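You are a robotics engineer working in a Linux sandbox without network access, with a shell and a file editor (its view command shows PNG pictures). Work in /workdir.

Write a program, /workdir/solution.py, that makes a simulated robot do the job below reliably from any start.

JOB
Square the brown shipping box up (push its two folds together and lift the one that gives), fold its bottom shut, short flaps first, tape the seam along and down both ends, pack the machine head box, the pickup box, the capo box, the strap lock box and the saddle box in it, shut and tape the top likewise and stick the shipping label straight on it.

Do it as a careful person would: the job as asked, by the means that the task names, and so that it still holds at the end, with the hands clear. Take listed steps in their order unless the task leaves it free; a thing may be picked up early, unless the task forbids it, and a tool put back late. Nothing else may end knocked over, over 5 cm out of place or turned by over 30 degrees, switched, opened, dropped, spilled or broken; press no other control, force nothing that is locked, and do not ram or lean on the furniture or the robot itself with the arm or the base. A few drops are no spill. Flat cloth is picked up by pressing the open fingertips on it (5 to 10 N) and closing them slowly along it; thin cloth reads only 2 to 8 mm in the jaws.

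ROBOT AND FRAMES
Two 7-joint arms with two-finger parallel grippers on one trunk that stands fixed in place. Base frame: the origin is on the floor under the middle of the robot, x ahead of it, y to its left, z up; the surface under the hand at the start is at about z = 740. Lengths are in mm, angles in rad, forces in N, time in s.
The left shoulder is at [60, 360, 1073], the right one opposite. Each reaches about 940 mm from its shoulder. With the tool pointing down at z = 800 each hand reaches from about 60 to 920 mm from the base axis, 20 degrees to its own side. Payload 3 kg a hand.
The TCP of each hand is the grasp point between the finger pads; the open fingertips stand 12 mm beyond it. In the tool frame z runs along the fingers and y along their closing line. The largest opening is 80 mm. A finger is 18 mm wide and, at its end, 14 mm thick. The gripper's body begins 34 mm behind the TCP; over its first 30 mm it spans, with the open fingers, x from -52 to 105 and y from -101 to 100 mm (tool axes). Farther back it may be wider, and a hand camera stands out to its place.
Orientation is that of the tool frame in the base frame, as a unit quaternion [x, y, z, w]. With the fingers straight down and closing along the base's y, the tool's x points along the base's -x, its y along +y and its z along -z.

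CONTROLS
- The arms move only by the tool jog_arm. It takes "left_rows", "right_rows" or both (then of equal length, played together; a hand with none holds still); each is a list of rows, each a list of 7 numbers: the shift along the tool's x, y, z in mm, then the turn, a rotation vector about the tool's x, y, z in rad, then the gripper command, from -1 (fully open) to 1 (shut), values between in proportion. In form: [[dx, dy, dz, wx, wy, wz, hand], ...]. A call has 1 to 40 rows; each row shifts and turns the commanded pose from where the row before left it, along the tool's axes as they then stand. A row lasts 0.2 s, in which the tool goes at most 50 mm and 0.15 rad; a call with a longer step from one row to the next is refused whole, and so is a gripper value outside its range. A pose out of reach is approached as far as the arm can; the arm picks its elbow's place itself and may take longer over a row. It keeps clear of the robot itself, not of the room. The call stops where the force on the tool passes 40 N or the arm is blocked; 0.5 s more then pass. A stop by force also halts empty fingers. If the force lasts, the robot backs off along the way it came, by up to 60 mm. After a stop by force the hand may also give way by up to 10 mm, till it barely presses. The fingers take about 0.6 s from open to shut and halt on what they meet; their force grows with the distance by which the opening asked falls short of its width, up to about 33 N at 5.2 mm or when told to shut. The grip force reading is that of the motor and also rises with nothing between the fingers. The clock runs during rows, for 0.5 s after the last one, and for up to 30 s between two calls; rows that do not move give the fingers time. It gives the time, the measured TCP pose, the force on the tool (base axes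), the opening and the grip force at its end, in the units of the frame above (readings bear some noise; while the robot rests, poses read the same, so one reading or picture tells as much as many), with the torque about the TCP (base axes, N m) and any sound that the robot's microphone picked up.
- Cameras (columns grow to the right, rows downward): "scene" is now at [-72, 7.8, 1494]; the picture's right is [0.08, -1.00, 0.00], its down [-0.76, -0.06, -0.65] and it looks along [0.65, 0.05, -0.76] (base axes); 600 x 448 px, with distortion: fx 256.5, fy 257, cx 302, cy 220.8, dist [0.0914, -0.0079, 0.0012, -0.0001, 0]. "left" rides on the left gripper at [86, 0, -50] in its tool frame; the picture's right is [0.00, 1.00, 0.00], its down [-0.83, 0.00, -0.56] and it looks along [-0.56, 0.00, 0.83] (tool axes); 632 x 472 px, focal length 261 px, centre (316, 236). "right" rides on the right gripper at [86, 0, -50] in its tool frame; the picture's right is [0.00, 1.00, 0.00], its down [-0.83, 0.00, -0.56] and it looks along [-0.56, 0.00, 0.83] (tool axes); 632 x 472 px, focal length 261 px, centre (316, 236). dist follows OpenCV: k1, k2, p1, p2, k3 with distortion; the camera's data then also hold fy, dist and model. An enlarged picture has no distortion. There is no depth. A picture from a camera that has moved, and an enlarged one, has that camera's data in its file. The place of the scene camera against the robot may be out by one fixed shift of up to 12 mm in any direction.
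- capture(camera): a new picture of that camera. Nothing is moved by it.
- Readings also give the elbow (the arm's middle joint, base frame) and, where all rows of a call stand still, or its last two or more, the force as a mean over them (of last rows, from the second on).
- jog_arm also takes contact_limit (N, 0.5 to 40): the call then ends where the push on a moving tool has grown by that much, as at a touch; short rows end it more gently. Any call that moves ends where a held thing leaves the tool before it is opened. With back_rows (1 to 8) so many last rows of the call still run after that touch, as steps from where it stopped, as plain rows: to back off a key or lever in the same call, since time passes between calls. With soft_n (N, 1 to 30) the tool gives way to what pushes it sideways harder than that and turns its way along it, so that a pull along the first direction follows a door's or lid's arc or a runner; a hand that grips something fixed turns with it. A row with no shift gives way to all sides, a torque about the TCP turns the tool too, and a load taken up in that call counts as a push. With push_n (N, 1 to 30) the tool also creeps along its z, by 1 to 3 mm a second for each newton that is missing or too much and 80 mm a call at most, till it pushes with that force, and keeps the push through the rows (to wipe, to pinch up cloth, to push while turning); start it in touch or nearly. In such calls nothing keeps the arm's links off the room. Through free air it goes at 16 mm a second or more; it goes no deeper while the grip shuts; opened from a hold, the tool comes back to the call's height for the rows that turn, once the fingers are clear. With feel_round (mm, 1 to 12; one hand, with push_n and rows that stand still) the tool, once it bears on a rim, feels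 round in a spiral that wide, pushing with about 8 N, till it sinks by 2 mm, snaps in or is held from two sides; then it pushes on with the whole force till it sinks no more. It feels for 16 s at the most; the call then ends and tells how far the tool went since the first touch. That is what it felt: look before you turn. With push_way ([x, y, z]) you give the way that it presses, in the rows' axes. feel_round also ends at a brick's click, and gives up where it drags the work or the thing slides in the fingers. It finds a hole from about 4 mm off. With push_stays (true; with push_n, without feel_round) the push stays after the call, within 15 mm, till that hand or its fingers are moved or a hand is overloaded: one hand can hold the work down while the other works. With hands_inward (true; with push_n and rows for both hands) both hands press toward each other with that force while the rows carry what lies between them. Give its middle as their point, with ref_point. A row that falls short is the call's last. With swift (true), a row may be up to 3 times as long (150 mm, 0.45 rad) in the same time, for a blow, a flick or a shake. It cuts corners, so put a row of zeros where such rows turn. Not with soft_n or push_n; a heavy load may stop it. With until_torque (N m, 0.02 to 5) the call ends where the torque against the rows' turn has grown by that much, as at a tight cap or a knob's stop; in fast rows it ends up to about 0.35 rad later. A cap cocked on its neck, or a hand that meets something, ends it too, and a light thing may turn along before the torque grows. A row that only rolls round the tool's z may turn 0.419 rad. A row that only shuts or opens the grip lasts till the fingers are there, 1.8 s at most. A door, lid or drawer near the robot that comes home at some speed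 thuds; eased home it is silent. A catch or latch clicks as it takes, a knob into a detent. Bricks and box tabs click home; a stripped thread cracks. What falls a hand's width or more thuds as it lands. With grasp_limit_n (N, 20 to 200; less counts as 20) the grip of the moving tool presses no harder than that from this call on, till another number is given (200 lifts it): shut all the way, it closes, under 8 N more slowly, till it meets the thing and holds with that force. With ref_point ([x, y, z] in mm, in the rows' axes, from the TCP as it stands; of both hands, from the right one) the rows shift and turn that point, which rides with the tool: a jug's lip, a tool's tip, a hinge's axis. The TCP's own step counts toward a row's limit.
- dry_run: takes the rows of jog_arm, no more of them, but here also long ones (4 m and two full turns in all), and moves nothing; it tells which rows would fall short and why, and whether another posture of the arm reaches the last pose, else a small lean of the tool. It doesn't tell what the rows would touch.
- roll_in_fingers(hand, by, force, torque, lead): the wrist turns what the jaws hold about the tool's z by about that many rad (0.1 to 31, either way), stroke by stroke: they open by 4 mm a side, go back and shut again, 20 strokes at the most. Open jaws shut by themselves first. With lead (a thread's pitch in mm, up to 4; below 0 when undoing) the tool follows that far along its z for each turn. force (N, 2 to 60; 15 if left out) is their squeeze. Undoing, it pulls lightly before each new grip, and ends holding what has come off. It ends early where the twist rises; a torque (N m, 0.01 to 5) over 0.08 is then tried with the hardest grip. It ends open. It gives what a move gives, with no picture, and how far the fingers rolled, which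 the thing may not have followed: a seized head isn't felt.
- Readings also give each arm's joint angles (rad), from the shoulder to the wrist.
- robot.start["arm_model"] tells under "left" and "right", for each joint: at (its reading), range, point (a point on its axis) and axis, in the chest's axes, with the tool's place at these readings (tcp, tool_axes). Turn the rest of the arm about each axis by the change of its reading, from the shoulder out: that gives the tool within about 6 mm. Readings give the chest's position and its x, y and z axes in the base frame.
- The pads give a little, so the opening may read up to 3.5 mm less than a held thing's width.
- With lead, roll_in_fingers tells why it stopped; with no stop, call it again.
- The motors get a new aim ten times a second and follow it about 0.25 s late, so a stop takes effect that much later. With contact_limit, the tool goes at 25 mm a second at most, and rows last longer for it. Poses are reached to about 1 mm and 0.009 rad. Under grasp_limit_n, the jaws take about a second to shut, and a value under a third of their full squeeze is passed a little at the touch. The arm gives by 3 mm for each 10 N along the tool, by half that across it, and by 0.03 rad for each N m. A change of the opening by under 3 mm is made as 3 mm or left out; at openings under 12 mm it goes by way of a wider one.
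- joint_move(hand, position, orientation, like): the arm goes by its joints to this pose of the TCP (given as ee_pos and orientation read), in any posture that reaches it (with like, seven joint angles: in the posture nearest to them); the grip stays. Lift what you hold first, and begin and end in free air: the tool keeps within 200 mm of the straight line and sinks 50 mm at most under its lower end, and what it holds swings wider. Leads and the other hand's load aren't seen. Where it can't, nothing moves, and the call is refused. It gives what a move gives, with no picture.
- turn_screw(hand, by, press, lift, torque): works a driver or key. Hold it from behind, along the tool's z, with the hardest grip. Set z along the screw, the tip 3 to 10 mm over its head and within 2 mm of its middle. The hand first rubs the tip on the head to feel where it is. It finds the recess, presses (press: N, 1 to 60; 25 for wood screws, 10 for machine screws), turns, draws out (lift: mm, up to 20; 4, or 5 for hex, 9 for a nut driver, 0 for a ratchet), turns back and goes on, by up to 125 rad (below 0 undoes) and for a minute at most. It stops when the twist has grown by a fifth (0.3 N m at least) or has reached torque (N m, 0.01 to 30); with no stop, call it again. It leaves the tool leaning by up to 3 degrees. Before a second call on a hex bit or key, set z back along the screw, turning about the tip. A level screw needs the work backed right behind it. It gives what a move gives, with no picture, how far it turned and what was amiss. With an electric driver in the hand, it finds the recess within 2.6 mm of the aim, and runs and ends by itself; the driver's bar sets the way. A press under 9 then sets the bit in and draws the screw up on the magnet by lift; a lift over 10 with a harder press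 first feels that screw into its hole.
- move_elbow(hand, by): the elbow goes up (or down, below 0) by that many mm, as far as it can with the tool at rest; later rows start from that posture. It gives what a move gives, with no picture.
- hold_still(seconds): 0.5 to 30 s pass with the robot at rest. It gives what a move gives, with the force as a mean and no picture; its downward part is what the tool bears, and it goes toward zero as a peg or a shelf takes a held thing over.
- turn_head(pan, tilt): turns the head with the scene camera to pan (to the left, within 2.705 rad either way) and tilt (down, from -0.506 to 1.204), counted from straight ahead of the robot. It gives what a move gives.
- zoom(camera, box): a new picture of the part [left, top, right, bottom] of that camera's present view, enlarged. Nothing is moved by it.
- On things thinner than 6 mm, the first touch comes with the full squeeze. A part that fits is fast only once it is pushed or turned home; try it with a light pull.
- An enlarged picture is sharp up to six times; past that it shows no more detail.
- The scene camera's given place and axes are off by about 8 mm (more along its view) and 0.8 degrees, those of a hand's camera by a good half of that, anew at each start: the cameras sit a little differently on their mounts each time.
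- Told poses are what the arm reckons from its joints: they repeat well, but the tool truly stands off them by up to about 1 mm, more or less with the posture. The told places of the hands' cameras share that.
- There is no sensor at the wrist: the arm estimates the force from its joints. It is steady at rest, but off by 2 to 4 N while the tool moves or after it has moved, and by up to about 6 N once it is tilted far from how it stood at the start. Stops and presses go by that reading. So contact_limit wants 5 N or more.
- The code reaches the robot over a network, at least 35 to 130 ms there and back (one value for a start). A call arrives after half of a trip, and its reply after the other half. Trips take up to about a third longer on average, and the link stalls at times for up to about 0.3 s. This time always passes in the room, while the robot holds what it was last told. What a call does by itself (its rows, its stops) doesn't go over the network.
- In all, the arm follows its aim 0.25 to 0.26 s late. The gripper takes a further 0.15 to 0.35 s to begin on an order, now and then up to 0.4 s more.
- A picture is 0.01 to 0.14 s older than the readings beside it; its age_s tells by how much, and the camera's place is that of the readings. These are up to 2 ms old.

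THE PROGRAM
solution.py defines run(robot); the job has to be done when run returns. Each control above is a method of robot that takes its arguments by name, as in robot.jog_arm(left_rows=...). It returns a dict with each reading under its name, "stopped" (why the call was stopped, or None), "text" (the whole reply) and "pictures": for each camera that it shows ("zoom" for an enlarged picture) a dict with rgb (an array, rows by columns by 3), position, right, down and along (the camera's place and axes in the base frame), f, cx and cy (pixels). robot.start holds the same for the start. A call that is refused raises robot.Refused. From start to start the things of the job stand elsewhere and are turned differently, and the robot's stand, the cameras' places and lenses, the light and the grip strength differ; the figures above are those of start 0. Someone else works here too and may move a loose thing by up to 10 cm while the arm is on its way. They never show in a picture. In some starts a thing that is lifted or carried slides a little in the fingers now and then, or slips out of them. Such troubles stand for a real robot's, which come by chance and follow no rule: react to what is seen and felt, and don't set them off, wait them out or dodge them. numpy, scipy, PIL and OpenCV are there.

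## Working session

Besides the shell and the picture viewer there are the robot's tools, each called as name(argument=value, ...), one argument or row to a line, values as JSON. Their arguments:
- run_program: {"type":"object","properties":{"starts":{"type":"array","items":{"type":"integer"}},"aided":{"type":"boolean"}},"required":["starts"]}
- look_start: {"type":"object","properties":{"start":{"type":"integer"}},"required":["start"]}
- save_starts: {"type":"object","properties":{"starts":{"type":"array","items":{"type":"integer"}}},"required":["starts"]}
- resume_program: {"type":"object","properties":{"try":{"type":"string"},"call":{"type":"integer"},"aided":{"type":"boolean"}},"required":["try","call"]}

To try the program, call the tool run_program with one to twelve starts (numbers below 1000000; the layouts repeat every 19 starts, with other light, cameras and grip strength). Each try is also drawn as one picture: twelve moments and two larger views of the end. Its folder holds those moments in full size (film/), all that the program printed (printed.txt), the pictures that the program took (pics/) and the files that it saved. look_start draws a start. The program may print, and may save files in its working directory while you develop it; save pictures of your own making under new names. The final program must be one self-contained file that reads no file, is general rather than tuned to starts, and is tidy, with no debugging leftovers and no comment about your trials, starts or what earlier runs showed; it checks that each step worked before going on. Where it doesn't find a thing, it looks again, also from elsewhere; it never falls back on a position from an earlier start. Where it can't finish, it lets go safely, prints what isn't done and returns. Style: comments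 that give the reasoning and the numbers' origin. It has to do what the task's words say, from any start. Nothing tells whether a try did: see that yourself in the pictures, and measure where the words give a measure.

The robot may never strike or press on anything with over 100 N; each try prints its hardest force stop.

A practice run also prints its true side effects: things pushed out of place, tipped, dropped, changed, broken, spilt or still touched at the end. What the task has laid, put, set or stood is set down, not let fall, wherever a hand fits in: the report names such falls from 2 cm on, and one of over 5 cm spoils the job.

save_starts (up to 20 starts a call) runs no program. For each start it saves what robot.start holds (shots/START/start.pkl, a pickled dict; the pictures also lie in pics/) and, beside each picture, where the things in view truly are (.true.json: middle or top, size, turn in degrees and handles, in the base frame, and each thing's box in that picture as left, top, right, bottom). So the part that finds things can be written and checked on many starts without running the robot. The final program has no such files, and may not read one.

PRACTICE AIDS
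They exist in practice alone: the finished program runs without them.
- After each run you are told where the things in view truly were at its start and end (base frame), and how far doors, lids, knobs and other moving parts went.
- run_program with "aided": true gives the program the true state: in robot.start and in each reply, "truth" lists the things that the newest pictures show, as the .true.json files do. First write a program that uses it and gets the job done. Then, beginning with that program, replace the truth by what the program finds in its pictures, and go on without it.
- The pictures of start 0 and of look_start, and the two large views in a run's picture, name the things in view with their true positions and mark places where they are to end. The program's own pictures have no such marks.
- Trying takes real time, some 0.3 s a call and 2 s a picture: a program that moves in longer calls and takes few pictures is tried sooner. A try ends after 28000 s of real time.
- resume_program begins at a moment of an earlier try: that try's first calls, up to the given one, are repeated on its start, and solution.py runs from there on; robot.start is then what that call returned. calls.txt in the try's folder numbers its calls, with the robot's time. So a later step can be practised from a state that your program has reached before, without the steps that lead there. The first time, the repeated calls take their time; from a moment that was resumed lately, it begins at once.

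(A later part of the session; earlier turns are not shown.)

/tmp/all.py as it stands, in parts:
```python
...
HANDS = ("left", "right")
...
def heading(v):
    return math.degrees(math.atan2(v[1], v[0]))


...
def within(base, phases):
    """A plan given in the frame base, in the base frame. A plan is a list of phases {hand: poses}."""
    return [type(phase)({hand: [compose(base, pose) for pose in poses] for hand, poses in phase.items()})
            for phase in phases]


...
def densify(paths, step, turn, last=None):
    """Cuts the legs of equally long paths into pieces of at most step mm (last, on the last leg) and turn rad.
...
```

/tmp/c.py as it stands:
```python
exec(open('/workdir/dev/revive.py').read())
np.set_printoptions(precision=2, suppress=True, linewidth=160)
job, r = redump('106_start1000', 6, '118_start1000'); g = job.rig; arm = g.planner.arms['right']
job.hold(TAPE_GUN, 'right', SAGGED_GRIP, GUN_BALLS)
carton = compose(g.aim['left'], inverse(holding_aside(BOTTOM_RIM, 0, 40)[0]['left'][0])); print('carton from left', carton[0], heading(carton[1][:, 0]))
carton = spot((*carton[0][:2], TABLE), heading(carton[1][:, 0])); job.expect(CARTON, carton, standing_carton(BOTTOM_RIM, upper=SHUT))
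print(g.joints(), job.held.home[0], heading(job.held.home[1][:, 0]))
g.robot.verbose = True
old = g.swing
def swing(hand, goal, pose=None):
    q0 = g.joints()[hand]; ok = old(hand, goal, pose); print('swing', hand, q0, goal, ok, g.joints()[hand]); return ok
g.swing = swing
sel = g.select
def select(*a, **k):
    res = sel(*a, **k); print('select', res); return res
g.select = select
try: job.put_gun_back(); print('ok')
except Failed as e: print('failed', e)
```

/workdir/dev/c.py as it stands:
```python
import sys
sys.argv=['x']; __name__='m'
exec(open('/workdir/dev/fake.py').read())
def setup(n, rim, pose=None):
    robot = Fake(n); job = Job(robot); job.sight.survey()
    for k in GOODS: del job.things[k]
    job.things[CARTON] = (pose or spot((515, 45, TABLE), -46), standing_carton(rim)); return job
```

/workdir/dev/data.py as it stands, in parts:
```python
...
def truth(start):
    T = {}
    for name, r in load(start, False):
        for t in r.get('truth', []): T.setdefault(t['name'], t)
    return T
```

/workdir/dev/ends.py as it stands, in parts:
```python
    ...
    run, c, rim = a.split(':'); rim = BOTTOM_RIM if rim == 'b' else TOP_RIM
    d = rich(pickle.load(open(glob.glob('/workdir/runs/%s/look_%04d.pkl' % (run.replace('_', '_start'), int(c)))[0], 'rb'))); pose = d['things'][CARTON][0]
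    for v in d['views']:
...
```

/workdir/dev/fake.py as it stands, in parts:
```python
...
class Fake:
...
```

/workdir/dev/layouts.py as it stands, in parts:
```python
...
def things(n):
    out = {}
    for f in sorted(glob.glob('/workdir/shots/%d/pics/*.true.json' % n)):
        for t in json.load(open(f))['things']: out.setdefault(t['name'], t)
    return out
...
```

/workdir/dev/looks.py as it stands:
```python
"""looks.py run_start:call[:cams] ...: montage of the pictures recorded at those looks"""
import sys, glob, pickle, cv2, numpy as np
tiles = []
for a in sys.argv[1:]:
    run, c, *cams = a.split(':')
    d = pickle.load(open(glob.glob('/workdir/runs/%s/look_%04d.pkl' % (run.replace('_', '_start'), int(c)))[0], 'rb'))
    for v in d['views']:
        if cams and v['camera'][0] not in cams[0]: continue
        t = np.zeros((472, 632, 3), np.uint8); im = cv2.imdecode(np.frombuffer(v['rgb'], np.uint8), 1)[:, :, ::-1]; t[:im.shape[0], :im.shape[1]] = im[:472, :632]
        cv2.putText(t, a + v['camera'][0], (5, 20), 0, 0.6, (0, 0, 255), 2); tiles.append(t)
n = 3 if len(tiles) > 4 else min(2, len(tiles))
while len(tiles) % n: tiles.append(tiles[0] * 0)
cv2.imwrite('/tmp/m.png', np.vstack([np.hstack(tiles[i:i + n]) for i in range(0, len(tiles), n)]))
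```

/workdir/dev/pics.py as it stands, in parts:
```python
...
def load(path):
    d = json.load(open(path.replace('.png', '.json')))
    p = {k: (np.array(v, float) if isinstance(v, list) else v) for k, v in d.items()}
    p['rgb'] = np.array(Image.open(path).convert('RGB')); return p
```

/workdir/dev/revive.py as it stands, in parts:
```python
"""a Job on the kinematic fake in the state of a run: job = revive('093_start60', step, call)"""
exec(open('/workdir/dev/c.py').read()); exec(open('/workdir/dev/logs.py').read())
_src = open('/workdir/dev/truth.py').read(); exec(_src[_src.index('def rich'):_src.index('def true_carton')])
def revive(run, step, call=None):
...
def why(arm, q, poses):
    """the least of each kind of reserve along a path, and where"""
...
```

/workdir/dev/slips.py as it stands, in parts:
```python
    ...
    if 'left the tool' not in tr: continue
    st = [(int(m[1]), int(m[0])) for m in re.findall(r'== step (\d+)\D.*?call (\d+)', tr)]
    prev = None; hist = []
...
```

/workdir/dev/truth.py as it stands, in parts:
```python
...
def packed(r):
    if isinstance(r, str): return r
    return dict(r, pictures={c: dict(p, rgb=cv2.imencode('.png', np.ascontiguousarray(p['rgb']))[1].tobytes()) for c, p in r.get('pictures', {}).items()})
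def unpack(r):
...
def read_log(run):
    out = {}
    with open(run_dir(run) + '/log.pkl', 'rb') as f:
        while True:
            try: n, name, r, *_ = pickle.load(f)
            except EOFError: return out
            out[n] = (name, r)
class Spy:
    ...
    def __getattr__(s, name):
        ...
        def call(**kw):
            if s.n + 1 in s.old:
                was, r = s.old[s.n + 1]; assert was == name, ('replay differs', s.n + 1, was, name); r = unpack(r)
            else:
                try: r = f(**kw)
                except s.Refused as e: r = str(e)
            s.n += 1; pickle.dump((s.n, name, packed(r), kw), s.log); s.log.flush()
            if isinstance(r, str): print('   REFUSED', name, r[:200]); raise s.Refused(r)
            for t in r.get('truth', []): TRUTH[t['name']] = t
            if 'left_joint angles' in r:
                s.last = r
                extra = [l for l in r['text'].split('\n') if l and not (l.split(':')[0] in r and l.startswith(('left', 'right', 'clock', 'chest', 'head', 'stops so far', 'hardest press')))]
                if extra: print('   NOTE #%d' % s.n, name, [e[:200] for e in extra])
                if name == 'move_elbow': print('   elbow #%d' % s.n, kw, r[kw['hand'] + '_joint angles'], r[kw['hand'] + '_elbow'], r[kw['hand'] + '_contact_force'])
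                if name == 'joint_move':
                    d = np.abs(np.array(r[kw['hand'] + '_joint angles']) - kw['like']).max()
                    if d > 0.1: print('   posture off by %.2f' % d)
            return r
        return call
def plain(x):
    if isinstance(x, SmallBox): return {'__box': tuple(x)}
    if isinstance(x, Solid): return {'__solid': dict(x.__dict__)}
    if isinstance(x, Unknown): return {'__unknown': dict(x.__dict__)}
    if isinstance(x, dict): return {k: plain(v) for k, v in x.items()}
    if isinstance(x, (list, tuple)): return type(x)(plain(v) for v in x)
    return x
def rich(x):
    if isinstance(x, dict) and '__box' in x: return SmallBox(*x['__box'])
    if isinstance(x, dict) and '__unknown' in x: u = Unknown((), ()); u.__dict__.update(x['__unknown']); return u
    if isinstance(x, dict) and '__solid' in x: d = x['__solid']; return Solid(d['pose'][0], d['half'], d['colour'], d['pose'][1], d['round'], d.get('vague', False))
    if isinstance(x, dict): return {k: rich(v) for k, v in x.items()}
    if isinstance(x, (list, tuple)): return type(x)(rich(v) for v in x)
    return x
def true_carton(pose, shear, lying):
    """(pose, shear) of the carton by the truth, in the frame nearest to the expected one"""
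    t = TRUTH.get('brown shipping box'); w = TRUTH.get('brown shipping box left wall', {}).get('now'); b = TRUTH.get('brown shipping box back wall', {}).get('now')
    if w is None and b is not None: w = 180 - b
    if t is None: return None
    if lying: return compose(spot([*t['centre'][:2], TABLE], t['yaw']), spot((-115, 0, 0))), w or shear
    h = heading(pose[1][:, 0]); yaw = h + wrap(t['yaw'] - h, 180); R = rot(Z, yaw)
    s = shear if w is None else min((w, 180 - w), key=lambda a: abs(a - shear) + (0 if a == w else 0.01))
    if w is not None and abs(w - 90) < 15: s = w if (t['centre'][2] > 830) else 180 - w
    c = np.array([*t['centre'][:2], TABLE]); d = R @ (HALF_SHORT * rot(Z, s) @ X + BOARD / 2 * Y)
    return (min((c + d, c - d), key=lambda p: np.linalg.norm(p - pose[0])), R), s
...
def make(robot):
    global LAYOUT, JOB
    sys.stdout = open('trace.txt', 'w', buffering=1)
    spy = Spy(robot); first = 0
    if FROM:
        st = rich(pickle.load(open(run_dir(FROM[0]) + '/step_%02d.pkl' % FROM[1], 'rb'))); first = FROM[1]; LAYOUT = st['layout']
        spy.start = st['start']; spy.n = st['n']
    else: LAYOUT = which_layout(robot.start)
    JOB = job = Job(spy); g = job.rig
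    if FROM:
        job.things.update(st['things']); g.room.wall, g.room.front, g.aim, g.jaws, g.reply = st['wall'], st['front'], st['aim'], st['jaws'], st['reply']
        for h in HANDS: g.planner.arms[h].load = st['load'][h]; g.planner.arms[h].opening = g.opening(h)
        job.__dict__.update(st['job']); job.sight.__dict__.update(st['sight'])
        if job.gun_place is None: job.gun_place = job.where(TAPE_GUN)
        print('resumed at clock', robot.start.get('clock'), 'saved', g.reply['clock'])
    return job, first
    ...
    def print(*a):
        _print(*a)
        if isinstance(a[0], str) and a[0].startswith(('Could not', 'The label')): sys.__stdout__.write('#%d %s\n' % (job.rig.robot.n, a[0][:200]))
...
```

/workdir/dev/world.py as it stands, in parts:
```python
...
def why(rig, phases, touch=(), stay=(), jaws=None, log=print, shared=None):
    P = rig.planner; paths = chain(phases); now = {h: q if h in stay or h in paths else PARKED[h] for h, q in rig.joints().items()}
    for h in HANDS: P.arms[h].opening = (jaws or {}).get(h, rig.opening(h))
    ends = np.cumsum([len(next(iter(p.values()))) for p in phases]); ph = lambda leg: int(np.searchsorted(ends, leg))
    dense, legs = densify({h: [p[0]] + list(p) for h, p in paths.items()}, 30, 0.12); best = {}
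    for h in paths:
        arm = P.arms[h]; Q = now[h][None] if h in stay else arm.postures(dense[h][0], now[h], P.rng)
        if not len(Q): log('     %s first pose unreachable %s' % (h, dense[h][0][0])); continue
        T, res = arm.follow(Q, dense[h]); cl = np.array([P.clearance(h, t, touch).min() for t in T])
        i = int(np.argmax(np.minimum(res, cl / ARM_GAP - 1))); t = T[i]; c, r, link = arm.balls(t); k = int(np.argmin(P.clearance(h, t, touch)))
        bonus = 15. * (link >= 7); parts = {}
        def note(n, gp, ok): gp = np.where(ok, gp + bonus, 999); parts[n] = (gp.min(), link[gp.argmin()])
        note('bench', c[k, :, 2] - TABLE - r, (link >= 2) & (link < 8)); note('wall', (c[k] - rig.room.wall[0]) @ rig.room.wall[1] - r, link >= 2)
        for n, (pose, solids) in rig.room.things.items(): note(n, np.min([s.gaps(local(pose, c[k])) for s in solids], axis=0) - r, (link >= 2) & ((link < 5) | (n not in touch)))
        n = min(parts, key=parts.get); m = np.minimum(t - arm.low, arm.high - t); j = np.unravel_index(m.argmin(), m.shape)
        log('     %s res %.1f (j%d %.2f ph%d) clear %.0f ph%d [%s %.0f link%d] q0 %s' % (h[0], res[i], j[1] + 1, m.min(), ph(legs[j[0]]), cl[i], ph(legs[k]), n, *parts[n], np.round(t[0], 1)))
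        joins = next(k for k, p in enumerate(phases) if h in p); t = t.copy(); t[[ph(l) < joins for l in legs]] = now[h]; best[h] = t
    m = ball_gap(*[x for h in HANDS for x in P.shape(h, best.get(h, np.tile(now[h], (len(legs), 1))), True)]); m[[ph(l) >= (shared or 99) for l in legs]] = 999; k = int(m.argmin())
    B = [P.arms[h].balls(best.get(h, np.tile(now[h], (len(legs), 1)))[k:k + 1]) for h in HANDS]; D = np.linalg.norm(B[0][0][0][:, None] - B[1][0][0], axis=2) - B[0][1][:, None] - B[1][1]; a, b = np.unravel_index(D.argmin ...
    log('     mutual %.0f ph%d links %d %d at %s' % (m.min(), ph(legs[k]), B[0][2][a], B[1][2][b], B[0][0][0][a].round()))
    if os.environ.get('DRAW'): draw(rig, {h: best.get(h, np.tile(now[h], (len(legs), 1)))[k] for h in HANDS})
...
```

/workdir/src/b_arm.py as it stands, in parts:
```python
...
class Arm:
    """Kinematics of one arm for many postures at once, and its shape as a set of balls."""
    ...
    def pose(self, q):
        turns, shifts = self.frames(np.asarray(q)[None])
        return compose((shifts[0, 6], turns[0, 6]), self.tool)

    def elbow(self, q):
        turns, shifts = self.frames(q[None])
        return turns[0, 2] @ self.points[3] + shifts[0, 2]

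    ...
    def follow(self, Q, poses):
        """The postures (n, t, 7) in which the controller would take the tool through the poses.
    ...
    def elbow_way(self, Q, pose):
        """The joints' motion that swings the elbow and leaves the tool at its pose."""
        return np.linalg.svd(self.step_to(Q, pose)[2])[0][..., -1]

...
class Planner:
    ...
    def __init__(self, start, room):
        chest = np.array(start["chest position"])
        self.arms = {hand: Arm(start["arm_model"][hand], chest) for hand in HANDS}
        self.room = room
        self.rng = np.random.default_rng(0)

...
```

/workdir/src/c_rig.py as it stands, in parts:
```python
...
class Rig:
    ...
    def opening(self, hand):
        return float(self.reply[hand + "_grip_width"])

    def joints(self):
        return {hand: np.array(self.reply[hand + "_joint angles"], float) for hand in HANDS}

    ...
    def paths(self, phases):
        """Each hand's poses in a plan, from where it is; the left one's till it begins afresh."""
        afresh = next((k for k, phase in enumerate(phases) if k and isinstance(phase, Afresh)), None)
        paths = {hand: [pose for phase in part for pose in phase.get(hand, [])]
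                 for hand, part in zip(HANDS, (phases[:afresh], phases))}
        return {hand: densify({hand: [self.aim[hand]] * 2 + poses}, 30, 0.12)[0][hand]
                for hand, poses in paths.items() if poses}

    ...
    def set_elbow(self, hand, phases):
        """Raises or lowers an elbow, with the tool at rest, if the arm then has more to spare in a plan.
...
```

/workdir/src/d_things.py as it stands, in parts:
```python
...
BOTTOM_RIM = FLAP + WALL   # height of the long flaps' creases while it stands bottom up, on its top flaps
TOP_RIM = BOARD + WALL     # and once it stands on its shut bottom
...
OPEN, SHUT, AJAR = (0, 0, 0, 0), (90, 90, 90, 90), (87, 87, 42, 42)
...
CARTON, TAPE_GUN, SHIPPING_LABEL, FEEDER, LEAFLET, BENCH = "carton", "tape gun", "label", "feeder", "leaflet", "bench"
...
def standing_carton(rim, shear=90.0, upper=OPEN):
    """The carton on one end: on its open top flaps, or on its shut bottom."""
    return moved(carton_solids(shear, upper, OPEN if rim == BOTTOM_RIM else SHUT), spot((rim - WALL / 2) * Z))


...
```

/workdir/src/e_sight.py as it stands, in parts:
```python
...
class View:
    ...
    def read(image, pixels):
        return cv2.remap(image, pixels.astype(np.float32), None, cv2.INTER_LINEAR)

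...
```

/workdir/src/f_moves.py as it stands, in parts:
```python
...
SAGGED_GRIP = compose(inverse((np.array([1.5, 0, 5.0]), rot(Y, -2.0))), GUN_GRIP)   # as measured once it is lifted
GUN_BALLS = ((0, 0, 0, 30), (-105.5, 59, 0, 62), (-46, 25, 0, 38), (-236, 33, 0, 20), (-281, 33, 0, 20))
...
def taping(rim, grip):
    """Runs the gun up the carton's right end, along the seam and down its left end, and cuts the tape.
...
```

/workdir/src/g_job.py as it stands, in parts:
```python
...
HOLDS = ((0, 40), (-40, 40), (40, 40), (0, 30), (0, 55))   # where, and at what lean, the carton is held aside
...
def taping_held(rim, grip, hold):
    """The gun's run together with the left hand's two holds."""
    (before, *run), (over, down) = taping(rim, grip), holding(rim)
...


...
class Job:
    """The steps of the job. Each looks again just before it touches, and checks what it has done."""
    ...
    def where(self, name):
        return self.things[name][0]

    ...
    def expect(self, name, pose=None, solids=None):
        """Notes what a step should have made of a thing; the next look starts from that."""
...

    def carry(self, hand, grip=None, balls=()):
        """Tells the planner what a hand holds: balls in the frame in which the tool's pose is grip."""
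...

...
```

```bash
cd /workdir && python3 dev/looks.py 123_1018:130:s 123_1018:144 123_1018:159 123_1018:184:l
```

```text
(no output)
```

View /tmp/m.png

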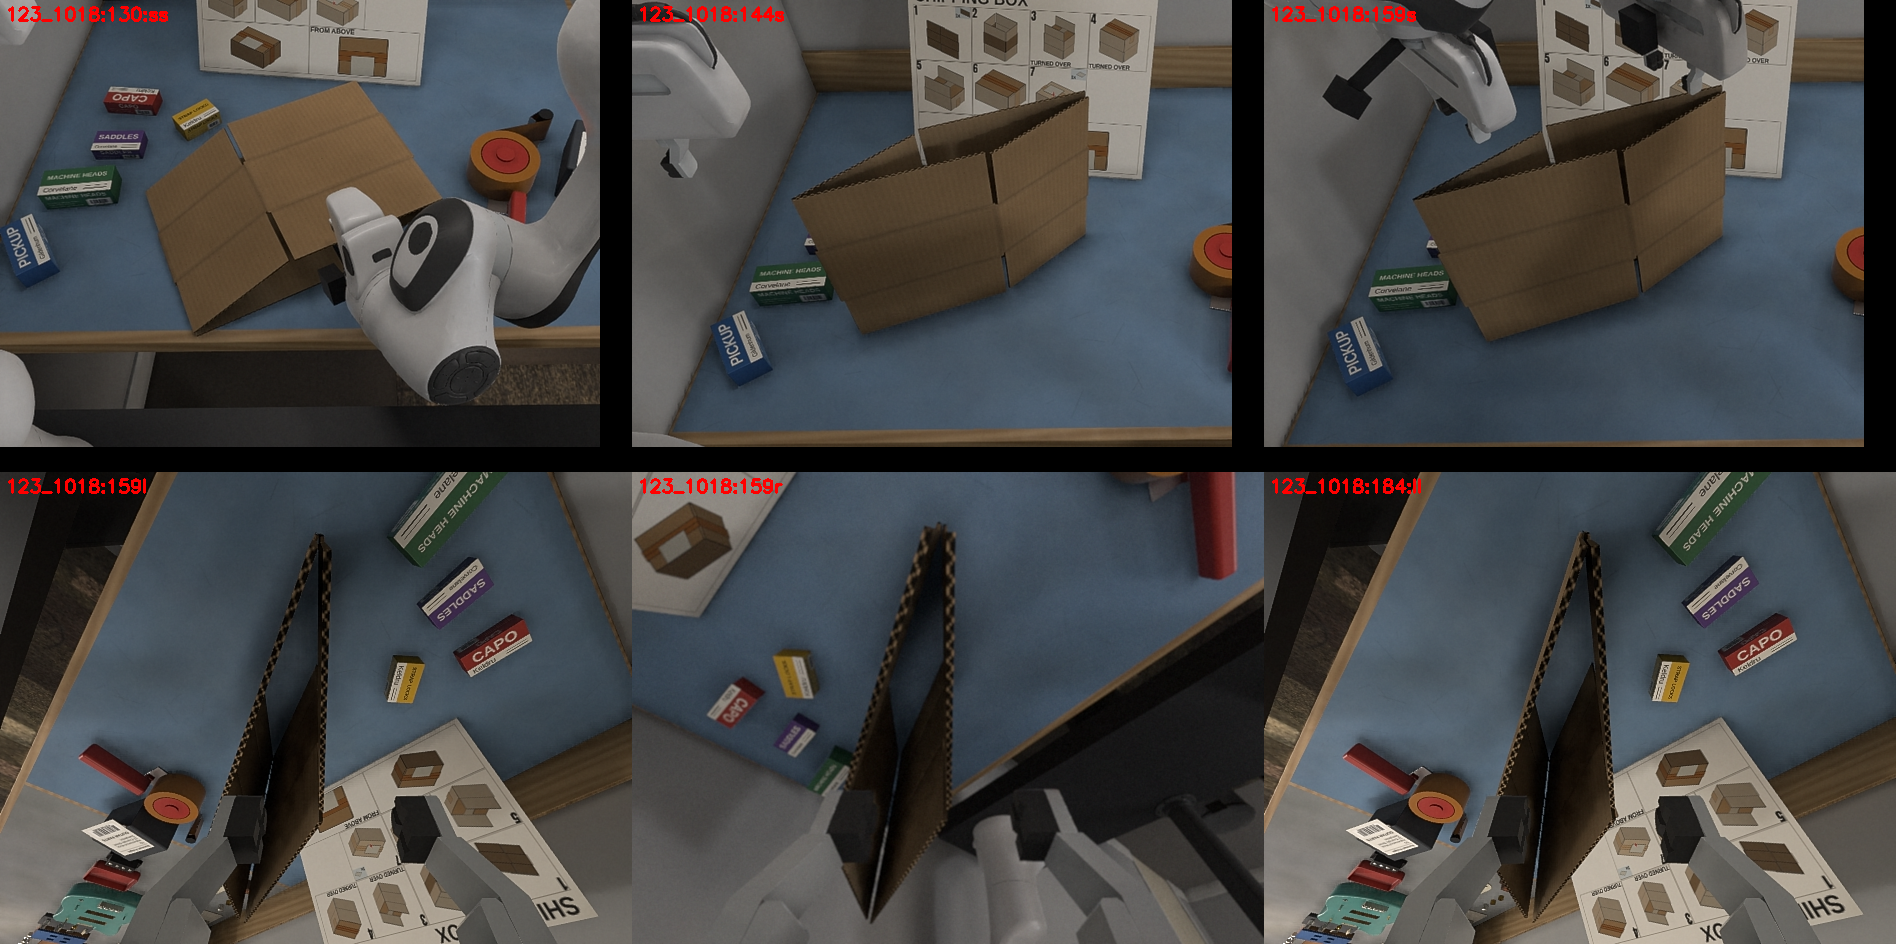

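```bash
cd /workdir && for f in runs/{09,1}*_start*/trace.txt; do awk '/== step 2/{s=2} /== step 3/{s=3} /== step 4/{if (a!="") print a">"b; exit} s==2 && /look .* carton .*\[[0-9.]*\] ERR/{match($0,/\[[0-9.]*\] ERR/); a=substr($0,RSTART+1,RLENGTH-6)} s==3 && /look .* carton .*\[[0-9.]*\] ERR/{match($0,/\[[0-9.]*\] ERR/); b=substr($0,RSTART+1,RLENGTH-6)}' $f; done | sort -n | tr '\n' ' '; echo
cat > dev/mid.py <<'EOF'
"""the state in mid taping, from a harness run's log"""
exec(open('/workdir/dev/c.py').read())
src = open('/workdir/dev/truth.py').read(); exec(src[src.index('def plain'):src.index('def true_carton')])
def replies(d):
    out = {}
    with open(d + '/log.pkl', 'rb') as f:
        while True:
            try: n, name, r, *kw = pickle.load(f)
            except EOFError: return out
            if not isinstance(r, str) and 'left_joint angles' in r: out[n] = {k: v for k, v in r.items() if k not in ('pictures', 'truth')}
def at(d, step, look, call, R):
    st = rich(pickle.load(open(d + '/step_%02d.pkl' % step, 'rb'))); robot = Fake(st['layout']); robot.start = st['start']
    robot.arms = {h: Arm(robot.start['arm_model'][h], np.array(robot.start['chest position'])) for h in HANDS}
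    job = Job(robot); g = job.rig; lk = rich(pickle.load(open(d + '/look_%04d.pkl' % look, 'rb')))
    job.things.update(lk['things']); g.room.wall, g.room.front = st['wall'], st['front']; job.__dict__.update(st['job'])
    g.reply = R[call]; robot.q = {h: np.array(R[call][h + '_joint angles']) for h in HANDS}; g.aim = {h: g.pose(h) for h in HANDS}; robot.aim = dict(g.aim)
    robot.w = {h: R[call][h + '_grip_width'] for h in HANDS}; robot.inhand['right'] = 22; g.jaws = {'left': 80, 'right': 0}
    job.carry('right', SAGGED_GRIP, GUN_BALLS); return job
EOF
cat > /tmp/a.py <<'EOF'
exec(open('/workdir/dev/mid.py').read())
np.set_printoptions(precision=2, suppress=True, linewidth=200)
for d, step, look, call in (('/workdir/runs/123_start1019', 6, 228, 241), ('/workdir/runs/123_start1018', 6, None, 394)):
    R = replies(d); look = look or max(int(f[-8:-4]) for f in glob.glob(d + '/look_*.pkl'))
    job = at(d, step, look, call, R); g = job.rig; carton = job.where(CARTON); job.expect(CARTON, solids=standing_carton(BOTTOM_RIM, upper=SHUT))
    print(d, carton[0], heading(carton[1][:, 0]), 'work', job.work[BOTTOM_RIM][0], heading(job.work[BOTTOM_RIM][1][:, 0]), 'spare', job.spare)
    for n in range(call - 12, call + 1):
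        if n in R: print('   ', n, np.array(R[n]['right_joint angles']))
    plans = {key: within(carton, taping_held(BOTTOM_RIM, SAGGED_GRIP, key))[8:] for key in HOLDS}
    for key in HOLDS:
        print(key, g.select({key: plans[key]}, {}, [CARTON], ['right'])[0]); why(g, plans[key], [CARTON], ['right'])
EOF
python3 /tmp/a.py
```

```text
28.2>31.1 28.5>35.8 28.5>42.1 28.6>22.8 28.8>27.5 28.8>36.3 29.1>41.5 29.2>28.7 29.3>40. 29.4>36.2 29.4>39.2 29.6>34.5 29.6>41.6 29.7>38.1 29.8>35.8 29.8>37.8 29.8>43.2 29.9>39. 29.9>39.6 29.9>40.9 29.9>42.6 30.>38.3 30.>39.5 30.1>39.9 30.1>40.8 30.2>41.8 30.5>42. 30.6>30.8 30.7>37.5 30.7>40.2 30.7>40.6 30.7>43. 30.8>34.2 30.8>41.1 30.8>41.2 30.8>42.4 30.9>38.6 31.>38.5 31.>38.6 31.>41. 31.>41.3 31.>43.7 31.1>43. 31.2>39.2 31.3>34.1 31.3>40.2 31.3>41.4 31.3>43.6 31.4>41. 31.4>41.4 31.4>41.7 31.4>42.1 31.4>42.3 31.4>43.8 31.5>38.9 31.6>39.6 31.6>41.6 31.6>44.5 31.8>40.9 31.8>42.6 32.>41.9 32.1>44.5 
/workdir/runs/123_start1019 [498.17  78.11 740.  ] -37.144841896453535 work [491.  75. 740.] -36.96 spare -0.03966278102043641
    229 [-0.9   1.56  1.48  1.89 -1.18  0.3   0.09]
    230 [-0.9   1.56  1.48  1.89 -1.18  0.3   0.09]
    231 [-0.89  1.54  1.47  1.89 -1.16  0.29  0.08]
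    232 [-0.87  1.34  1.36  2.   -1.17  0.09  0.21]
    233 [-0.88  1.33  1.39  2.   -1.15  0.12  0.21]
    234 [-0.89  1.32  1.43  2.   -1.12  0.14  0.21]
    235 [-0.43  0.27  0.85  2.2  -0.94 -0.43  0.42]
    236 [-0.42  0.27  0.84  2.2  -0.94 -0.43  0.41]
    237 [-0.41  0.27  0.83  2.2  -0.92 -0.44  0.39]
    238 [-0.4   0.27  0.83  2.21 -0.91 -0.44  0.38]
    239 [-0.4   0.27  0.83  2.21 -0.91 -0.44  0.38]
    240 [-0.28  0.18  0.79  2.31 -0.71 -0.47  0.29]
    241 [-0.28  0.18  0.79  2.31 -0.7  -0.47  0.29]
(0, 40) -9
     l res 3.1 (j2 0.78 ph3) clear 195 ph0 [wall 195 link4] q0 [-1.8 -0.9  1.6  1.9  1.3  1.9 -2.7]
     r res -98.6 (j6 -0.91 ph5) clear 78 ph5 [bench 79 link4] q0 [ 0.2  0.1  0.7  2.4  0.4 -0.6 -0.7]
     mutual -82 ph3 links 2 4 at [  95.  157. 1220.]
(-40, 40) -9
     l res 3.1 (j2 0.56 ph5) clear 174 ph1 [carton 182 link4] q0 [-1.7 -1.1  1.5  2.   1.3  2.1 -2.8]
     r res -98.6 (j6 -0.91 ph5) clear 78 ph5 [bench 79 link4] q0 [ 0.2  0.1  0.7  2.4  0.4 -0.6 -0.7]
     mutual -111 ph3 links 1 4 at [  71.  229. 1128.]
(40, 40) -9
     l res 3.1 (j2 0.64 ph2) clear 187 ph2 [carton 157 link4] q0 [ 1.3  1.  -1.5  1.8  1.4  2.  -2.6]
     r res -98.6 (j6 -0.91 ph5) clear 78 ph5 [bench 79 link4] q0 [ 0.2  0.1  0.7  2.4  0.4 -0.6 -0.7]
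     mutual -101 ph2 links 2 4 at [ 203.   74. 1161.]
(0, 30) -9
     l res 3.1 (j2 0.53 ph2) clear 163 ph1 [carton 180 link4] q0 [-1.7 -1.1  1.5  1.9  1.4  2.  -2.7]
     r res -98.6 (j6 -0.91 ph5) clear 78 ph5 [bench 79 link4] q0 [ 0.2  0.1  0.7  2.4  0.4 -0.6 -0.7]
     mutual -111 ph3 links 1 4 at [  64.  227. 1124.]
(0, 55) -9
     l res 3.1 (j2 0.60 ph3) clear 158 ph3 [bench 150 link7] q0 [-2.  -1.1  1.6  1.8  1.5  2.3 -2.7]
     r res -98.6 (j6 -0.91 ph5) clear 78 ph5 [bench 79 link4] q0 [ 0.2  0.1  0.7  2.4  0.4 -0.6 -0.7]
     mutual -97 ph2 links 2 4 at [ 133.  143. 1181.]
/workdir/runs/123_start1018 [498.5   55.09 740.  ] -39.620602709793 work [491.  51. 740.] -39.96 spare 0.004630422107873233
    382 [-0.97  1.57  1.48  1.94 -1.2   0.3   0.1 ]
    383 [-0.97  1.57  1.48  1.94 -1.2   0.3   0.1 ]
    384 [-0.98  1.53  1.46  1.96 -1.19  0.27  0.11]
    385 [-0.94  1.31  1.34  2.05 -1.22  0.06  0.28]
    386 [-0.95  1.3   1.38  2.05 -1.2   0.09  0.28]
    387 [-0.96  1.28  1.42  2.06 -1.17  0.11  0.28]
    388 [-0.52  0.22  0.9   2.27 -0.88 -0.46  0.38]
    389 [-0.51  0.22  0.89  2.27 -0.87 -0.46  0.37]
    390 [-0.5   0.22  0.88  2.28 -0.85 -0.47  0.35]
    391 [-0.49  0.22  0.88  2.28 -0.83 -0.48  0.34]
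    392 [-0.49  0.23  0.88  2.28 -0.84 -0.47  0.34]
    393 [-0.38  0.13  0.86  2.37 -0.65 -0.5   0.26]
    394 [-0.39  0.13  0.86  2.37 -0.65 -0.5   0.26]
(0, 40) -9
     l res 3.1 (j2 0.72 ph2) clear 197 ph1 [carton 176 link4] q0 [-1.8 -0.9  1.6  1.9  1.3  2.  -2.6]
     r res -87.6 (j6 -0.97 ph5) clear 78 ph5 [bench 79 link4] q0 [-0.   0.   1.   2.5  0.4 -0.6 -0.7]
     mutual -89 ph3 links 1 4 at [  79.  241. 1149.]
(-40, 40) -9
     l res 3.1 (j2 0.62 ph2) clear 175 ph1 [carton 181 link4] q0 [-1.7 -1.   1.5  2.   1.3  2.1 -2.7]
     r res -87.6 (j6 -0.97 ph5) clear 78 ph5 [bench 79 link4] q0 [-0.   0.   1.   2.5  0.4 -0.6 -0.7]
     mutual -106 ph6 links 2 4 at [ 163.   58. 1162.]
(40, 40) -9
     l res 3.0 (j2 0.65 ph6) clear 192 ph3 [carton 157 link4] q0 [-1.9 -1.   1.7  1.7  1.4  2.  -2.6]
     r res -87.6 (j6 -0.97 ph5) clear 78 ph5 [bench 79 link4] q0 [-0.   0.   1.   2.5  0.4 -0.6 -0.7]
     mutual -100 ph3 links 2 4 at [ 111.  143. 1192.]
(0, 30) -9
     l res 3.1 (j2 0.65 ph2) clear 168 ph1 [carton 179 link4] q0 [ 1.5  1.  -1.6  1.9  1.3  1.9 -2.6]
     r res -87.6 (j6 -0.97 ph5) clear 78 ph5 [bench 79 link4] q0 [-0.   0.   1.   2.5  0.4 -0.6 -0.7]
     mutual -108 ph4 links 2 3 at [ 148.   55. 1168.]
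(0, 55) -9
     l res 3.1 (j2 0.69 ph4) clear 163 ph1 [strap lock box 137 link7] q0 [ 1.2  1.  -1.4  1.8  1.4  2.2 -2.7]
     r res -87.6 (j6 -0.97 ph5) clear 78 ph5 [bench 79 link4] q0 [-0.   0.   1.   2.5  0.4 -0.6 -0.7]
     mutual -89 ph2 links 2 5 at [ 226.   90. 1169.]
```

```bash
cd /workdir && cat > /tmp/a.py <<'EOF'
exec(open('/workdir/dev/mid.py').read())
np.set_printoptions(precision=2, suppress=True, linewidth=200)
d = '/workdir/runs/123_start1019'; R = replies(d)
job = at(d, 6, 228, 230, R); g = job.rig; carton = job.where(CARTON); job.expect(CARTON, solids=standing_carton(BOTTOM_RIM, upper=SHUT)); arm = g.planner.arms['right']
print(arm.low, arm.high)
def track(q, phases, first):
    for k, ph in enumerate(phases):
        poses = densify({'right': [first] * 2 + ph['right']}, 6, 0.04)[0]['right']; T, res = arm.follow(q[None], poses); q = T[0, -1]; first = ph['right'][-1]
        print('  ph', k, q, 'res %.1f' % res[0], 'elbow', arm.elbow(q).round())
    return q
ph = within(carton, taping(BOTTOM_RIM, SAGGED_GRIP))
print('from 230'); track(g.joints()['right'], ph, g.aim['right'])
job = at(d, 6, 228, 241, R); g = job.rig
print('from 241', R[241]['right_elbow']); track(g.joints()['right'], ph[6:], g.aim['right'])
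job.expect(CARTON, solids=standing_carton(BOTTOM_RIM, upper=SHUT))
plans = {key: within(carton, taping_held(BOTTOM_RIM, SAGGED_GRIP, key))[8:] for key in HOLDS}
poses = g.paths(plans[HOLDS[0]])['right']; swings = np.linspace(-1, 1, 21); now = g.joints()['right'][None]
T, res = arm.follow(now + np.outer(swings, arm.elbow_way(now, poses[0])), poses)
for s, t, r in zip(swings, T, res): print('%.1f' % s, t[0], '%.1f' % r, arm.elbow(t[0]).round(), t[-1])
EOF
python3 /tmp/a.py; sed -n '/    def level_elbow(/,/    def [a-z_]*(self/p' src/c_rig.py
cat > /tmp/b.py <<'EOF'
exec(open('/workdir/dev/mid.py').read())
np.set_printoptions(precision=2, suppress=True, linewidth=200)
import re
for d in sorted(glob.glob('/workdir/runs/120_start*')):
    tr = open(d + '/trace.txt').read(); R = replies(d)
    for m in re.finditer(r'#(\d+) go\(4, 5\)', tr):
        n = int(m[1]); k = int(re.search(r'#(\d+) top.append', tr[m.end():])[1])
        print(d[-3:], int(d[-3:]) % 19, n, np.array(R[n - 1]['right_joint angles']), np.array(R[n]['right_joint angles']), np.array(R[k]['right_joint angles']))
EOF
python3 /tmp/b.py
```

```text
[-2.86 -1.73 -2.86  0.1  -2.86 -0.58 -3.65] [2.86 1.73 2.86 3.04 2.86 3.12 2.08]
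from 230
  ph 0 [-0.89  1.56  1.48  1.89 -1.18  0.31  0.08] res 0.4 elbow [ 323. -554. 1068.]
  ph 1 [-0.88  1.45  1.41  1.98 -1.29  0.17  0.28] res 0.4 elbow [ 324. -551. 1098.]
  ph 2 [-0.89  1.43  1.44  1.98 -1.27  0.2   0.29] res 1.3 elbow [ 322. -552. 1106.]
  ph 3 [-0.89  1.42  1.47  1.98 -1.25  0.22  0.29] res 1.5 elbow [ 321. -553. 1113.]
  ph 4 [-0.88  0.97  1.54  2.06 -2.01  0.23  0.96] res 1.0 elbow [ 291. -509. 1249.]
  ph 5 [-0.86  1.    1.59  2.13 -2.14  0.33  1.11] res 1.9 elbow [ 296. -506. 1246.]
  ph 6 [-0.33  0.56  1.66  2.28 -2.19  1.    1.27] res 2.0 elbow [ 240. -335. 1344.]
  ph 7 [ 0.45  0.63  1.09  2.2  -2.32  1.5   0.99] res 1.7 elbow [ 225. -200. 1305.]
  ph 8 [ 0.48  0.67  1.06  2.2  -2.35  1.53  1.01] res 3.2 elbow [ 230. -191. 1294.]
  ph 9 [ 0.51  0.71  1.02  2.19 -2.37  1.55  1.03] res 3.1 elbow [ 235. -183. 1284.]
  ph 10 [-0.16  0.56  1.48  2.29 -2.27  1.03  1.41] res 2.1 elbow [ 244. -307. 1337.]
  ph 11 [ 0.03  0.58  1.42  2.23 -2.21  1.13  1.39] res 2.1 elbow [ 243. -274. 1330.]
from 241 [185.9, -334.9, 1374.0]
  ph 0 [ 0.79  0.41  0.71  2.11  1.06 -1.03 -1.54] res -4.8 elbow [ 151. -191. 1337.]
  ph 1 [ 1.19  0.88  0.47  1.77  0.96 -1.45 -1.99] res -8.3 elbow [ 134.  -76. 1216.]
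  ph 2 [ 1.2   0.93  0.45  1.76  0.94 -1.47 -1.96] res -8.4 elbow [ 134.  -70. 1203.]
  ph 3 [ 1.21  0.97  0.44  1.74  0.92 -1.47 -1.94] res -8.5 elbow [ 135.  -65. 1191.]
  ph 4 [ 0.8   0.55  0.71  2.12  0.96 -1.13 -1.44] res -8.5 elbow [ 173. -165. 1309.]
  ph 5 [ 0.92  0.63  0.72  1.98  1.03 -1.19 -1.52] res -6.1 elbow [ 160. -138. 1291.]
-1.0 [ 0.34  0.14  0.11  2.27 -0.86 -0.53  0.5 ] -7.3 [ 175. -310. 1374.] [ 1.25  0.52  0.32  2.01  1.12 -1.03 -1.4 ]
-0.9 [ 0.28  0.14  0.18  2.27 -0.85 -0.53  0.49] -7.4 [ 176. -312. 1375.] [ 1.21  0.53  0.37  2.01  1.11 -1.05 -1.41]
-0.8 [ 0.22  0.14  0.24  2.27 -0.84 -0.52  0.47] -7.6 [ 176. -314. 1375.] [ 1.16  0.54  0.42  2.01  1.1  -1.07 -1.43]
-0.7 [ 0.16  0.14  0.31  2.28 -0.82 -0.52  0.45] -7.8 [ 177. -316. 1375.] [ 1.12  0.55  0.47  2.    1.09 -1.09 -1.44]
-0.6 [ 0.09  0.15  0.38  2.28 -0.81 -0.51  0.44] -7.9 [ 178. -319. 1375.] [ 1.08  0.56  0.52  2.    1.08 -1.11 -1.46]
-0.5 [ 0.03  0.15  0.44  2.28 -0.8  -0.51  0.42] -8.0 [ 179. -321. 1374.] [ 1.05  0.58  0.56  2.    1.07 -1.12 -1.47]
-0.4 [-0.03  0.15  0.51  2.29 -0.78 -0.5   0.4 ] -8.1 [ 180. -324. 1374.] [ 1.02  0.59  0.6   1.99  1.07 -1.14 -1.48]
-0.3 [-0.1   0.16  0.58  2.29 -0.77 -0.49  0.37] -8.2 [ 181. -326. 1374.] [ 0.99  0.6   0.63  1.99  1.06 -1.15 -1.49]
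-0.2 [-0.16  0.16  0.65  2.3  -0.75 -0.49  0.35] -8.3 [ 182. -329. 1374.] [ 0.96  0.61  0.67  1.99  1.05 -1.17 -1.5 ]
-0.1 [-0.22  0.17  0.72  2.3  -0.73 -0.48  0.32] -8.4 [ 184. -332. 1374.] [ 0.94  0.62  0.69  1.98  1.04 -1.18 -1.51]
0.0 [-0.28  0.18  0.79  2.31 -0.7  -0.47  0.29] -8.5 [ 185. -336. 1374.] [ 0.92  0.63  0.72  1.98  1.03 -1.19 -1.52]
0.1 [-0.34  0.19  0.85  2.31 -0.68 -0.47  0.25] -8.5 [ 186. -339. 1373.] [ 0.9   0.64  0.74  1.98  1.03 -1.2  -1.53]
0.2 [-0.4   0.2   0.92  2.32 -0.65 -0.46  0.22] -8.6 [ 188. -343. 1373.] [ 0.89  0.65  0.75  1.98  1.02 -1.21 -1.54]
0.3 [-0.45  0.21  0.98  2.33 -0.61 -0.45  0.17] -8.6 [ 189. -346. 1372.] [ 0.88  0.66  0.77  1.98  1.02 -1.22 -1.55]
0.4 [-0.49  0.22  1.04  2.33 -0.58 -0.45  0.13] -8.7 [ 191. -350. 1372.] [ 0.87  0.66  0.78  1.98  1.01 -1.22 -1.55]
0.5 [-0.53  0.24  1.09  2.34 -0.54 -0.44  0.08] -8.7 [ 193. -354. 1371.] [ 0.86  0.67  0.79  1.98  1.01 -1.23 -1.56]
0.6 [-0.57  0.25  1.13  2.34 -0.5  -0.43  0.04] -8.7 [ 194. -357. 1371.] [ 0.86  0.67  0.8   1.97  1.01 -1.23 -1.56]
0.7 [-0.59  0.26  1.17  2.35 -0.46 -0.43 -0.01] -8.8 [ 196. -360. 1370.] [ 0.85  0.68  0.81  1.97  1.01 -1.24 -1.56]
0.8 [-0.61  0.27  1.2   2.35 -0.43 -0.42 -0.05] -8.8 [ 197. -363. 1369.] [ 0.85  0.68  0.81  1.97  1.   -1.24 -1.56]
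0.9 [-0.63  0.28  1.23  2.36 -0.4  -0.42 -0.08] -8.8 [ 199. -365. 1369.] [ 0.84  0.68  0.82  1.97  1.   -1.24 -1.57]
1.0 [-0.64  0.29  1.25  2.36 -0.37 -0.42 -0.11] -8.8 [ 200. -367. 1368.] [ 0.84  0.69  0.82  1.97  1.   -1.24 -1.57]
    def level_elbow(self, hand, goal):
        """With the tool at rest, takes an elbow to its height in the posture goal, if its way there is steep."""
        arm = self.planner.arms[hand]
        way = arm.elbow(goal) - arm.elbow(self.joints()[hand])
        steep = abs(way[2]) > max(2, 0.4 * np.linalg.norm(way))
        if steep:
            self.reply = self.robot.move_elbow(hand=hand, by=float(way[2]))
        return steep

    def swing_each(self, goals):
115 1 230 [-0.96  1.32  1.42  2.01 -1.21  0.14  0.3 ] [-0.93  0.84  1.5   2.05 -2.08  0.15  1.14] [-0.38  0.42  1.62  2.25 -2.12  0.92  1.33]
115 1 606 [-0.96  1.24  1.22  1.91 -2.25 -0.1   1.37] [-1.02  1.04  1.51  2.22 -2.51  0.38  1.43] [-0.14  0.69  1.42  2.29 -2.3   1.26  1.39]
116 2 205 [-0.99  1.33  1.44  2.05 -1.25  0.15  0.33] [-0.98  0.9   1.56  2.11 -2.08  0.2   1.09] [-0.41  0.46  1.7   2.29 -2.13  0.97  1.32]
116 2 554 [-0.83  1.16  1.14  1.81 -2.19 -0.19  1.39] [-0.93  0.97  1.47  2.14 -2.49  0.32  1.46] [-0.07  0.66  1.36  2.25 -2.29  1.21  1.38]
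117 3 194 [-1.03  1.27  1.41  2.06 -1.28  0.1   0.4 ] [-1.03  0.88  1.56  2.11 -2.09  0.21  1.15] [-0.41  0.41  1.64  2.26 -2.09  0.96  1.34]
117 3 551 [-0.97  1.23  1.21  1.93 -2.17 -0.1   1.29] [-1.04  1.07  1.52  2.23 -2.48  0.41  1.38] [-0.14  0.72  1.43  2.3  -2.3   1.29  1.38]
118 4 195 [-1.03  1.27  1.41  2.06 -1.26  0.1   0.38] [-1.02  0.86  1.55  2.1  -2.09  0.2   1.15] [-0.41  0.41  1.64  2.26 -2.09  0.95  1.34]
118 4 521 [-0.97  1.22  1.21  1.93 -2.19 -0.1   1.31] [-1.03  1.07  1.52  2.23 -2.47  0.4   1.36] [-0.13  0.73  1.42  2.29 -2.29  1.3   1.37]
119 5 212 [-0.97  1.29  1.42  2.02 -1.26  0.13  0.37] [-0.95  0.85  1.52  2.07 -2.05  0.2   1.13] [-0.3   0.43  1.57  2.22 -2.08  0.95  1.31]
119 5 572 [-1.03  1.35  1.29  2.   -2.08  0.04  1.11] [-1.03  1.2   1.56  2.26 -2.44  0.52  1.25] [-0.12  0.87  1.45  2.26 -2.35  1.39  1.31]
120 6 195 [-1.04  1.29  1.42  2.07 -1.29  0.12  0.39] [-1.04  0.91  1.58  2.14 -2.06  0.23  1.09] [-0.43  0.45  1.67  2.29 -2.09  0.99  1.32]
120 6 530 [-0.95  1.2   1.19  1.92 -2.16 -0.12  1.29] [-1.03  1.05  1.52  2.23 -2.44  0.39  1.35] [-0.14  0.74  1.43  2.3  -2.29  1.29  1.37]
121 7 211 [-1.05  1.28  1.41  2.07 -1.3   0.1   0.41] [-1.05  0.93  1.58  2.13 -2.1   0.24  1.12] [-0.43  0.46  1.68  2.29 -2.12  1.    1.32]
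121 7 538 [-0.98  1.24  1.23  1.93 -2.24 -0.09  1.35] [-1.03  1.04  1.52  2.24 -2.5   0.4   1.43] [-0.13  0.69  1.41  2.29 -2.29  1.28  1.4 ]
122 8 213 [-1.05  1.28  1.41  2.06 -1.39  0.11  0.49] [-1.05  0.95  1.6   2.14 -2.1   0.29  1.11] [-0.36  0.49  1.62  2.25 -2.1   1.04  1.29]
122 8 564 [-0.96  1.2   1.19  1.92 -2.11 -0.13  1.24] [-1.03  1.08  1.52  2.23 -2.46  0.4   1.35] [-0.15  0.74  1.44  2.3  -2.31  1.3   1.37]
```

```bash
cd /workdir && cat > /tmp/a.py <<'EOF'
exec(open('/workdir/dev/mid.py').read())
np.set_printoptions(precision=2, suppress=True, linewidth=220)
import re
for d in sorted(glob.glob('/workdir/runs/123_start*') + glob.glob('/workdir/runs/120_start11[5-9]') + glob.glob('/workdir/runs/106_start100[0-7]')):
    if not os.path.exists(d + '/trace.txt'): continue
    tr = open(d + '/trace.txt').read(); R = replies(d)
    for m in re.finditer(r'#(\d+) go\(4, 5\)', tr):
        n = int(m[1]); step = int(re.findall(r'== step (\d+)', tr[:m.start()])[-1]); look = int(re.findall(r'held #(\d+)', tr[:m.start()])[-1]); rim = BOTTOM_RIM if step == 6 else TOP_RIM
        job = at(d, step, look, n - 1, R); g = job.rig; carton = job.where(CARTON); arm = g.planner.arms['right']
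        ph = within(carton, taping(rim, SAGGED_GRIP))[4:]; poses = g.paths(ph)['right']; swings = np.linspace(-0.5, 0.5, 21); now = g.joints()['right'][None]
        way = arm.elbow_way(now, poses[0]); way *= np.sign(way[0, 1]); T, res = arm.follow(now + np.outer(swings, way), poses)
        LOG.clear(); g.set_elbow('right', ph)
        print(d[-8:], d[14:17], step, ''.join('x' if r < -0.8 else '-' if r < 0 else str(min(9, int(r * 5))) for r in res), 'j2', now[0, 1], T[[0, -1], 0, 1], 'real after', R[n]['right_joint angles'][5], LOG, g.joints()['right'][[1, 4, 5]])
EOF
python3 /tmp/a.py; grep -n "JOINT_MARGIN =" src/*.py; grep -n "def best_heading" -A8 src/*.py
```

```text
tart1000 106 6 xxxxxxxxxxx1346776543 j2 1.286 [1.14 1.53] real after 0.197 ['E-40'] [ 1.43 -1.46  0.22]
tart1000 106 15 667788888887766555555 j2 1.258 [1.2  1.39] real after 0.417 [] [ 1.26 -2.19 -0.08]
tart1002 106 6 xxxxxxxxxx23567765432 j2 1.281 [1.13 1.55] real after 0.279 ['E-37'] [ 1.42 -1.5   0.22]
tart1002 106 6 xxxxxxxxxx13567765432 j2 1.285 [1.12 1.55] real after 0.281 ['E-36'] [ 1.42 -1.49  0.24]
tart1002 106 15 566778888887766655555 j2 1.227 [1.18 1.34] real after 0.396 [] [ 1.23 -2.21 -0.1 ]
tart1003 106 6 xxxxxxxxxx03457765321 j2 1.311 [1.15 1.56] real after 0.201 ['E-33'] [ 1.43 -1.43  0.23]
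tart1003 106 15 777888776655443332222 j2 1.206 [1.18 1.31] real after 0.393 [] [ 1.21 -2.11 -0.13]
tart1005 106 6 xxxxxxxxxx13567654321 j2 1.321 [1.16 1.58] real after 0.223 ['E-27'] [ 1.42 -1.41  0.24]
tart1005 106 15 667788888887766655555 j2 1.244 [1.19 1.39] real after 0.421 [] [ 1.24 -2.19 -0.07]
tart1006 106 6 xx001223333344310---x j2 0.833 [0.74 0.89] real after 0.03 [] [ 0.83 -2.17 -0.36]
tart1006 106 15 889999999999999876543 j2 1.307 [1.19 1.52] real after 0.492 [] [ 1.31 -2.24  0.06]
start115 120 6 xxxxxxxxxxxx246654321 j2 1.319 [1.17 1.56] real after 0.15 ['E-33'] [ 1.44 -1.36  0.24]
start115 120 15 456677888888777666555 j2 1.237 [1.2  1.35] real after 0.382 [] [ 1.24 -2.25 -0.1 ]
start116 120 6 xxxxxxxxxxx3457654321 j2 1.328 [1.17 1.58] real after 0.202 ['E-27'] [ 1.43 -1.38  0.23]
start116 120 15 456677888776654433221 j2 1.164 [1.16 1.2 ] real after 0.323 [] [ 1.16 -2.19 -0.19]
start117 120 6 xxxxxxxxxx-0245776543 j2 1.272 [1.13 1.52] real after 0.211 ['E-40'] [ 1.42 -1.45  0.22]
start117 120 15 667788888877665554444 j2 1.232 [1.19 1.35] real after 0.405 [] [ 1.23 -2.17 -0.1 ]
start118 120 6 xxxxxxxxxxx0245676543 j2 1.269 [1.13 1.51] real after 0.199 ['E-40'] [ 1.42 -1.43  0.23]
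start118 120 15 667788888877665555444 j2 1.222 [1.18 1.35] real after 0.403 [] [ 1.22 -2.19 -0.1 ]
start119 120 6 xxxxxxxxxx-1346765432 j2 1.29 [1.14 1.54] real after 0.197 ['E-33'] [ 1.41 -1.41  0.24]
start119 120 15 999988877777777654321 j2 1.351 [1.23 1.58] real after 0.52 [] [ 1.35 -2.08  0.04]
tart1018 123 6 xxxxxxxxxxxxx24566543 j2 1.285 [1.15 1.51] real after -0.461 ['E-43'] [ 1.44 -1.39  0.25]
tart1019 123 6 xxxxxxxxxxxx-13565432 j2 1.318 [1.17 1.54] real after -0.431 ['E-36'] [ 1.45 -1.32  0.26]
src/b_arm.py:9:JOINT_MARGIN = 0.12   # rad; nearer to a limit the controller leaves the least-motion rule
src/g_job.py:17:def best_heading(point, rim):
src/g_job.py-18-    """The middle of a band some 7 degrees wide in the arms' model.
src/g_job.py-19-
src/g_job.py-20-    Flatter, the right arm meets a limit as the taping begins; steeper, it ends at the left one's shoulder.
src/g_job.py-21-    """
src/g_job.py-22-    return (-45 if rim == BOTTOM_RIM else -48.5) + (point - BEST_PLACE) @ [-0.085, 0.125, 0]
src/g_job.py-23-
src/g_job.py-24-
src/g_job.py-25-def folding(rim, side):
```

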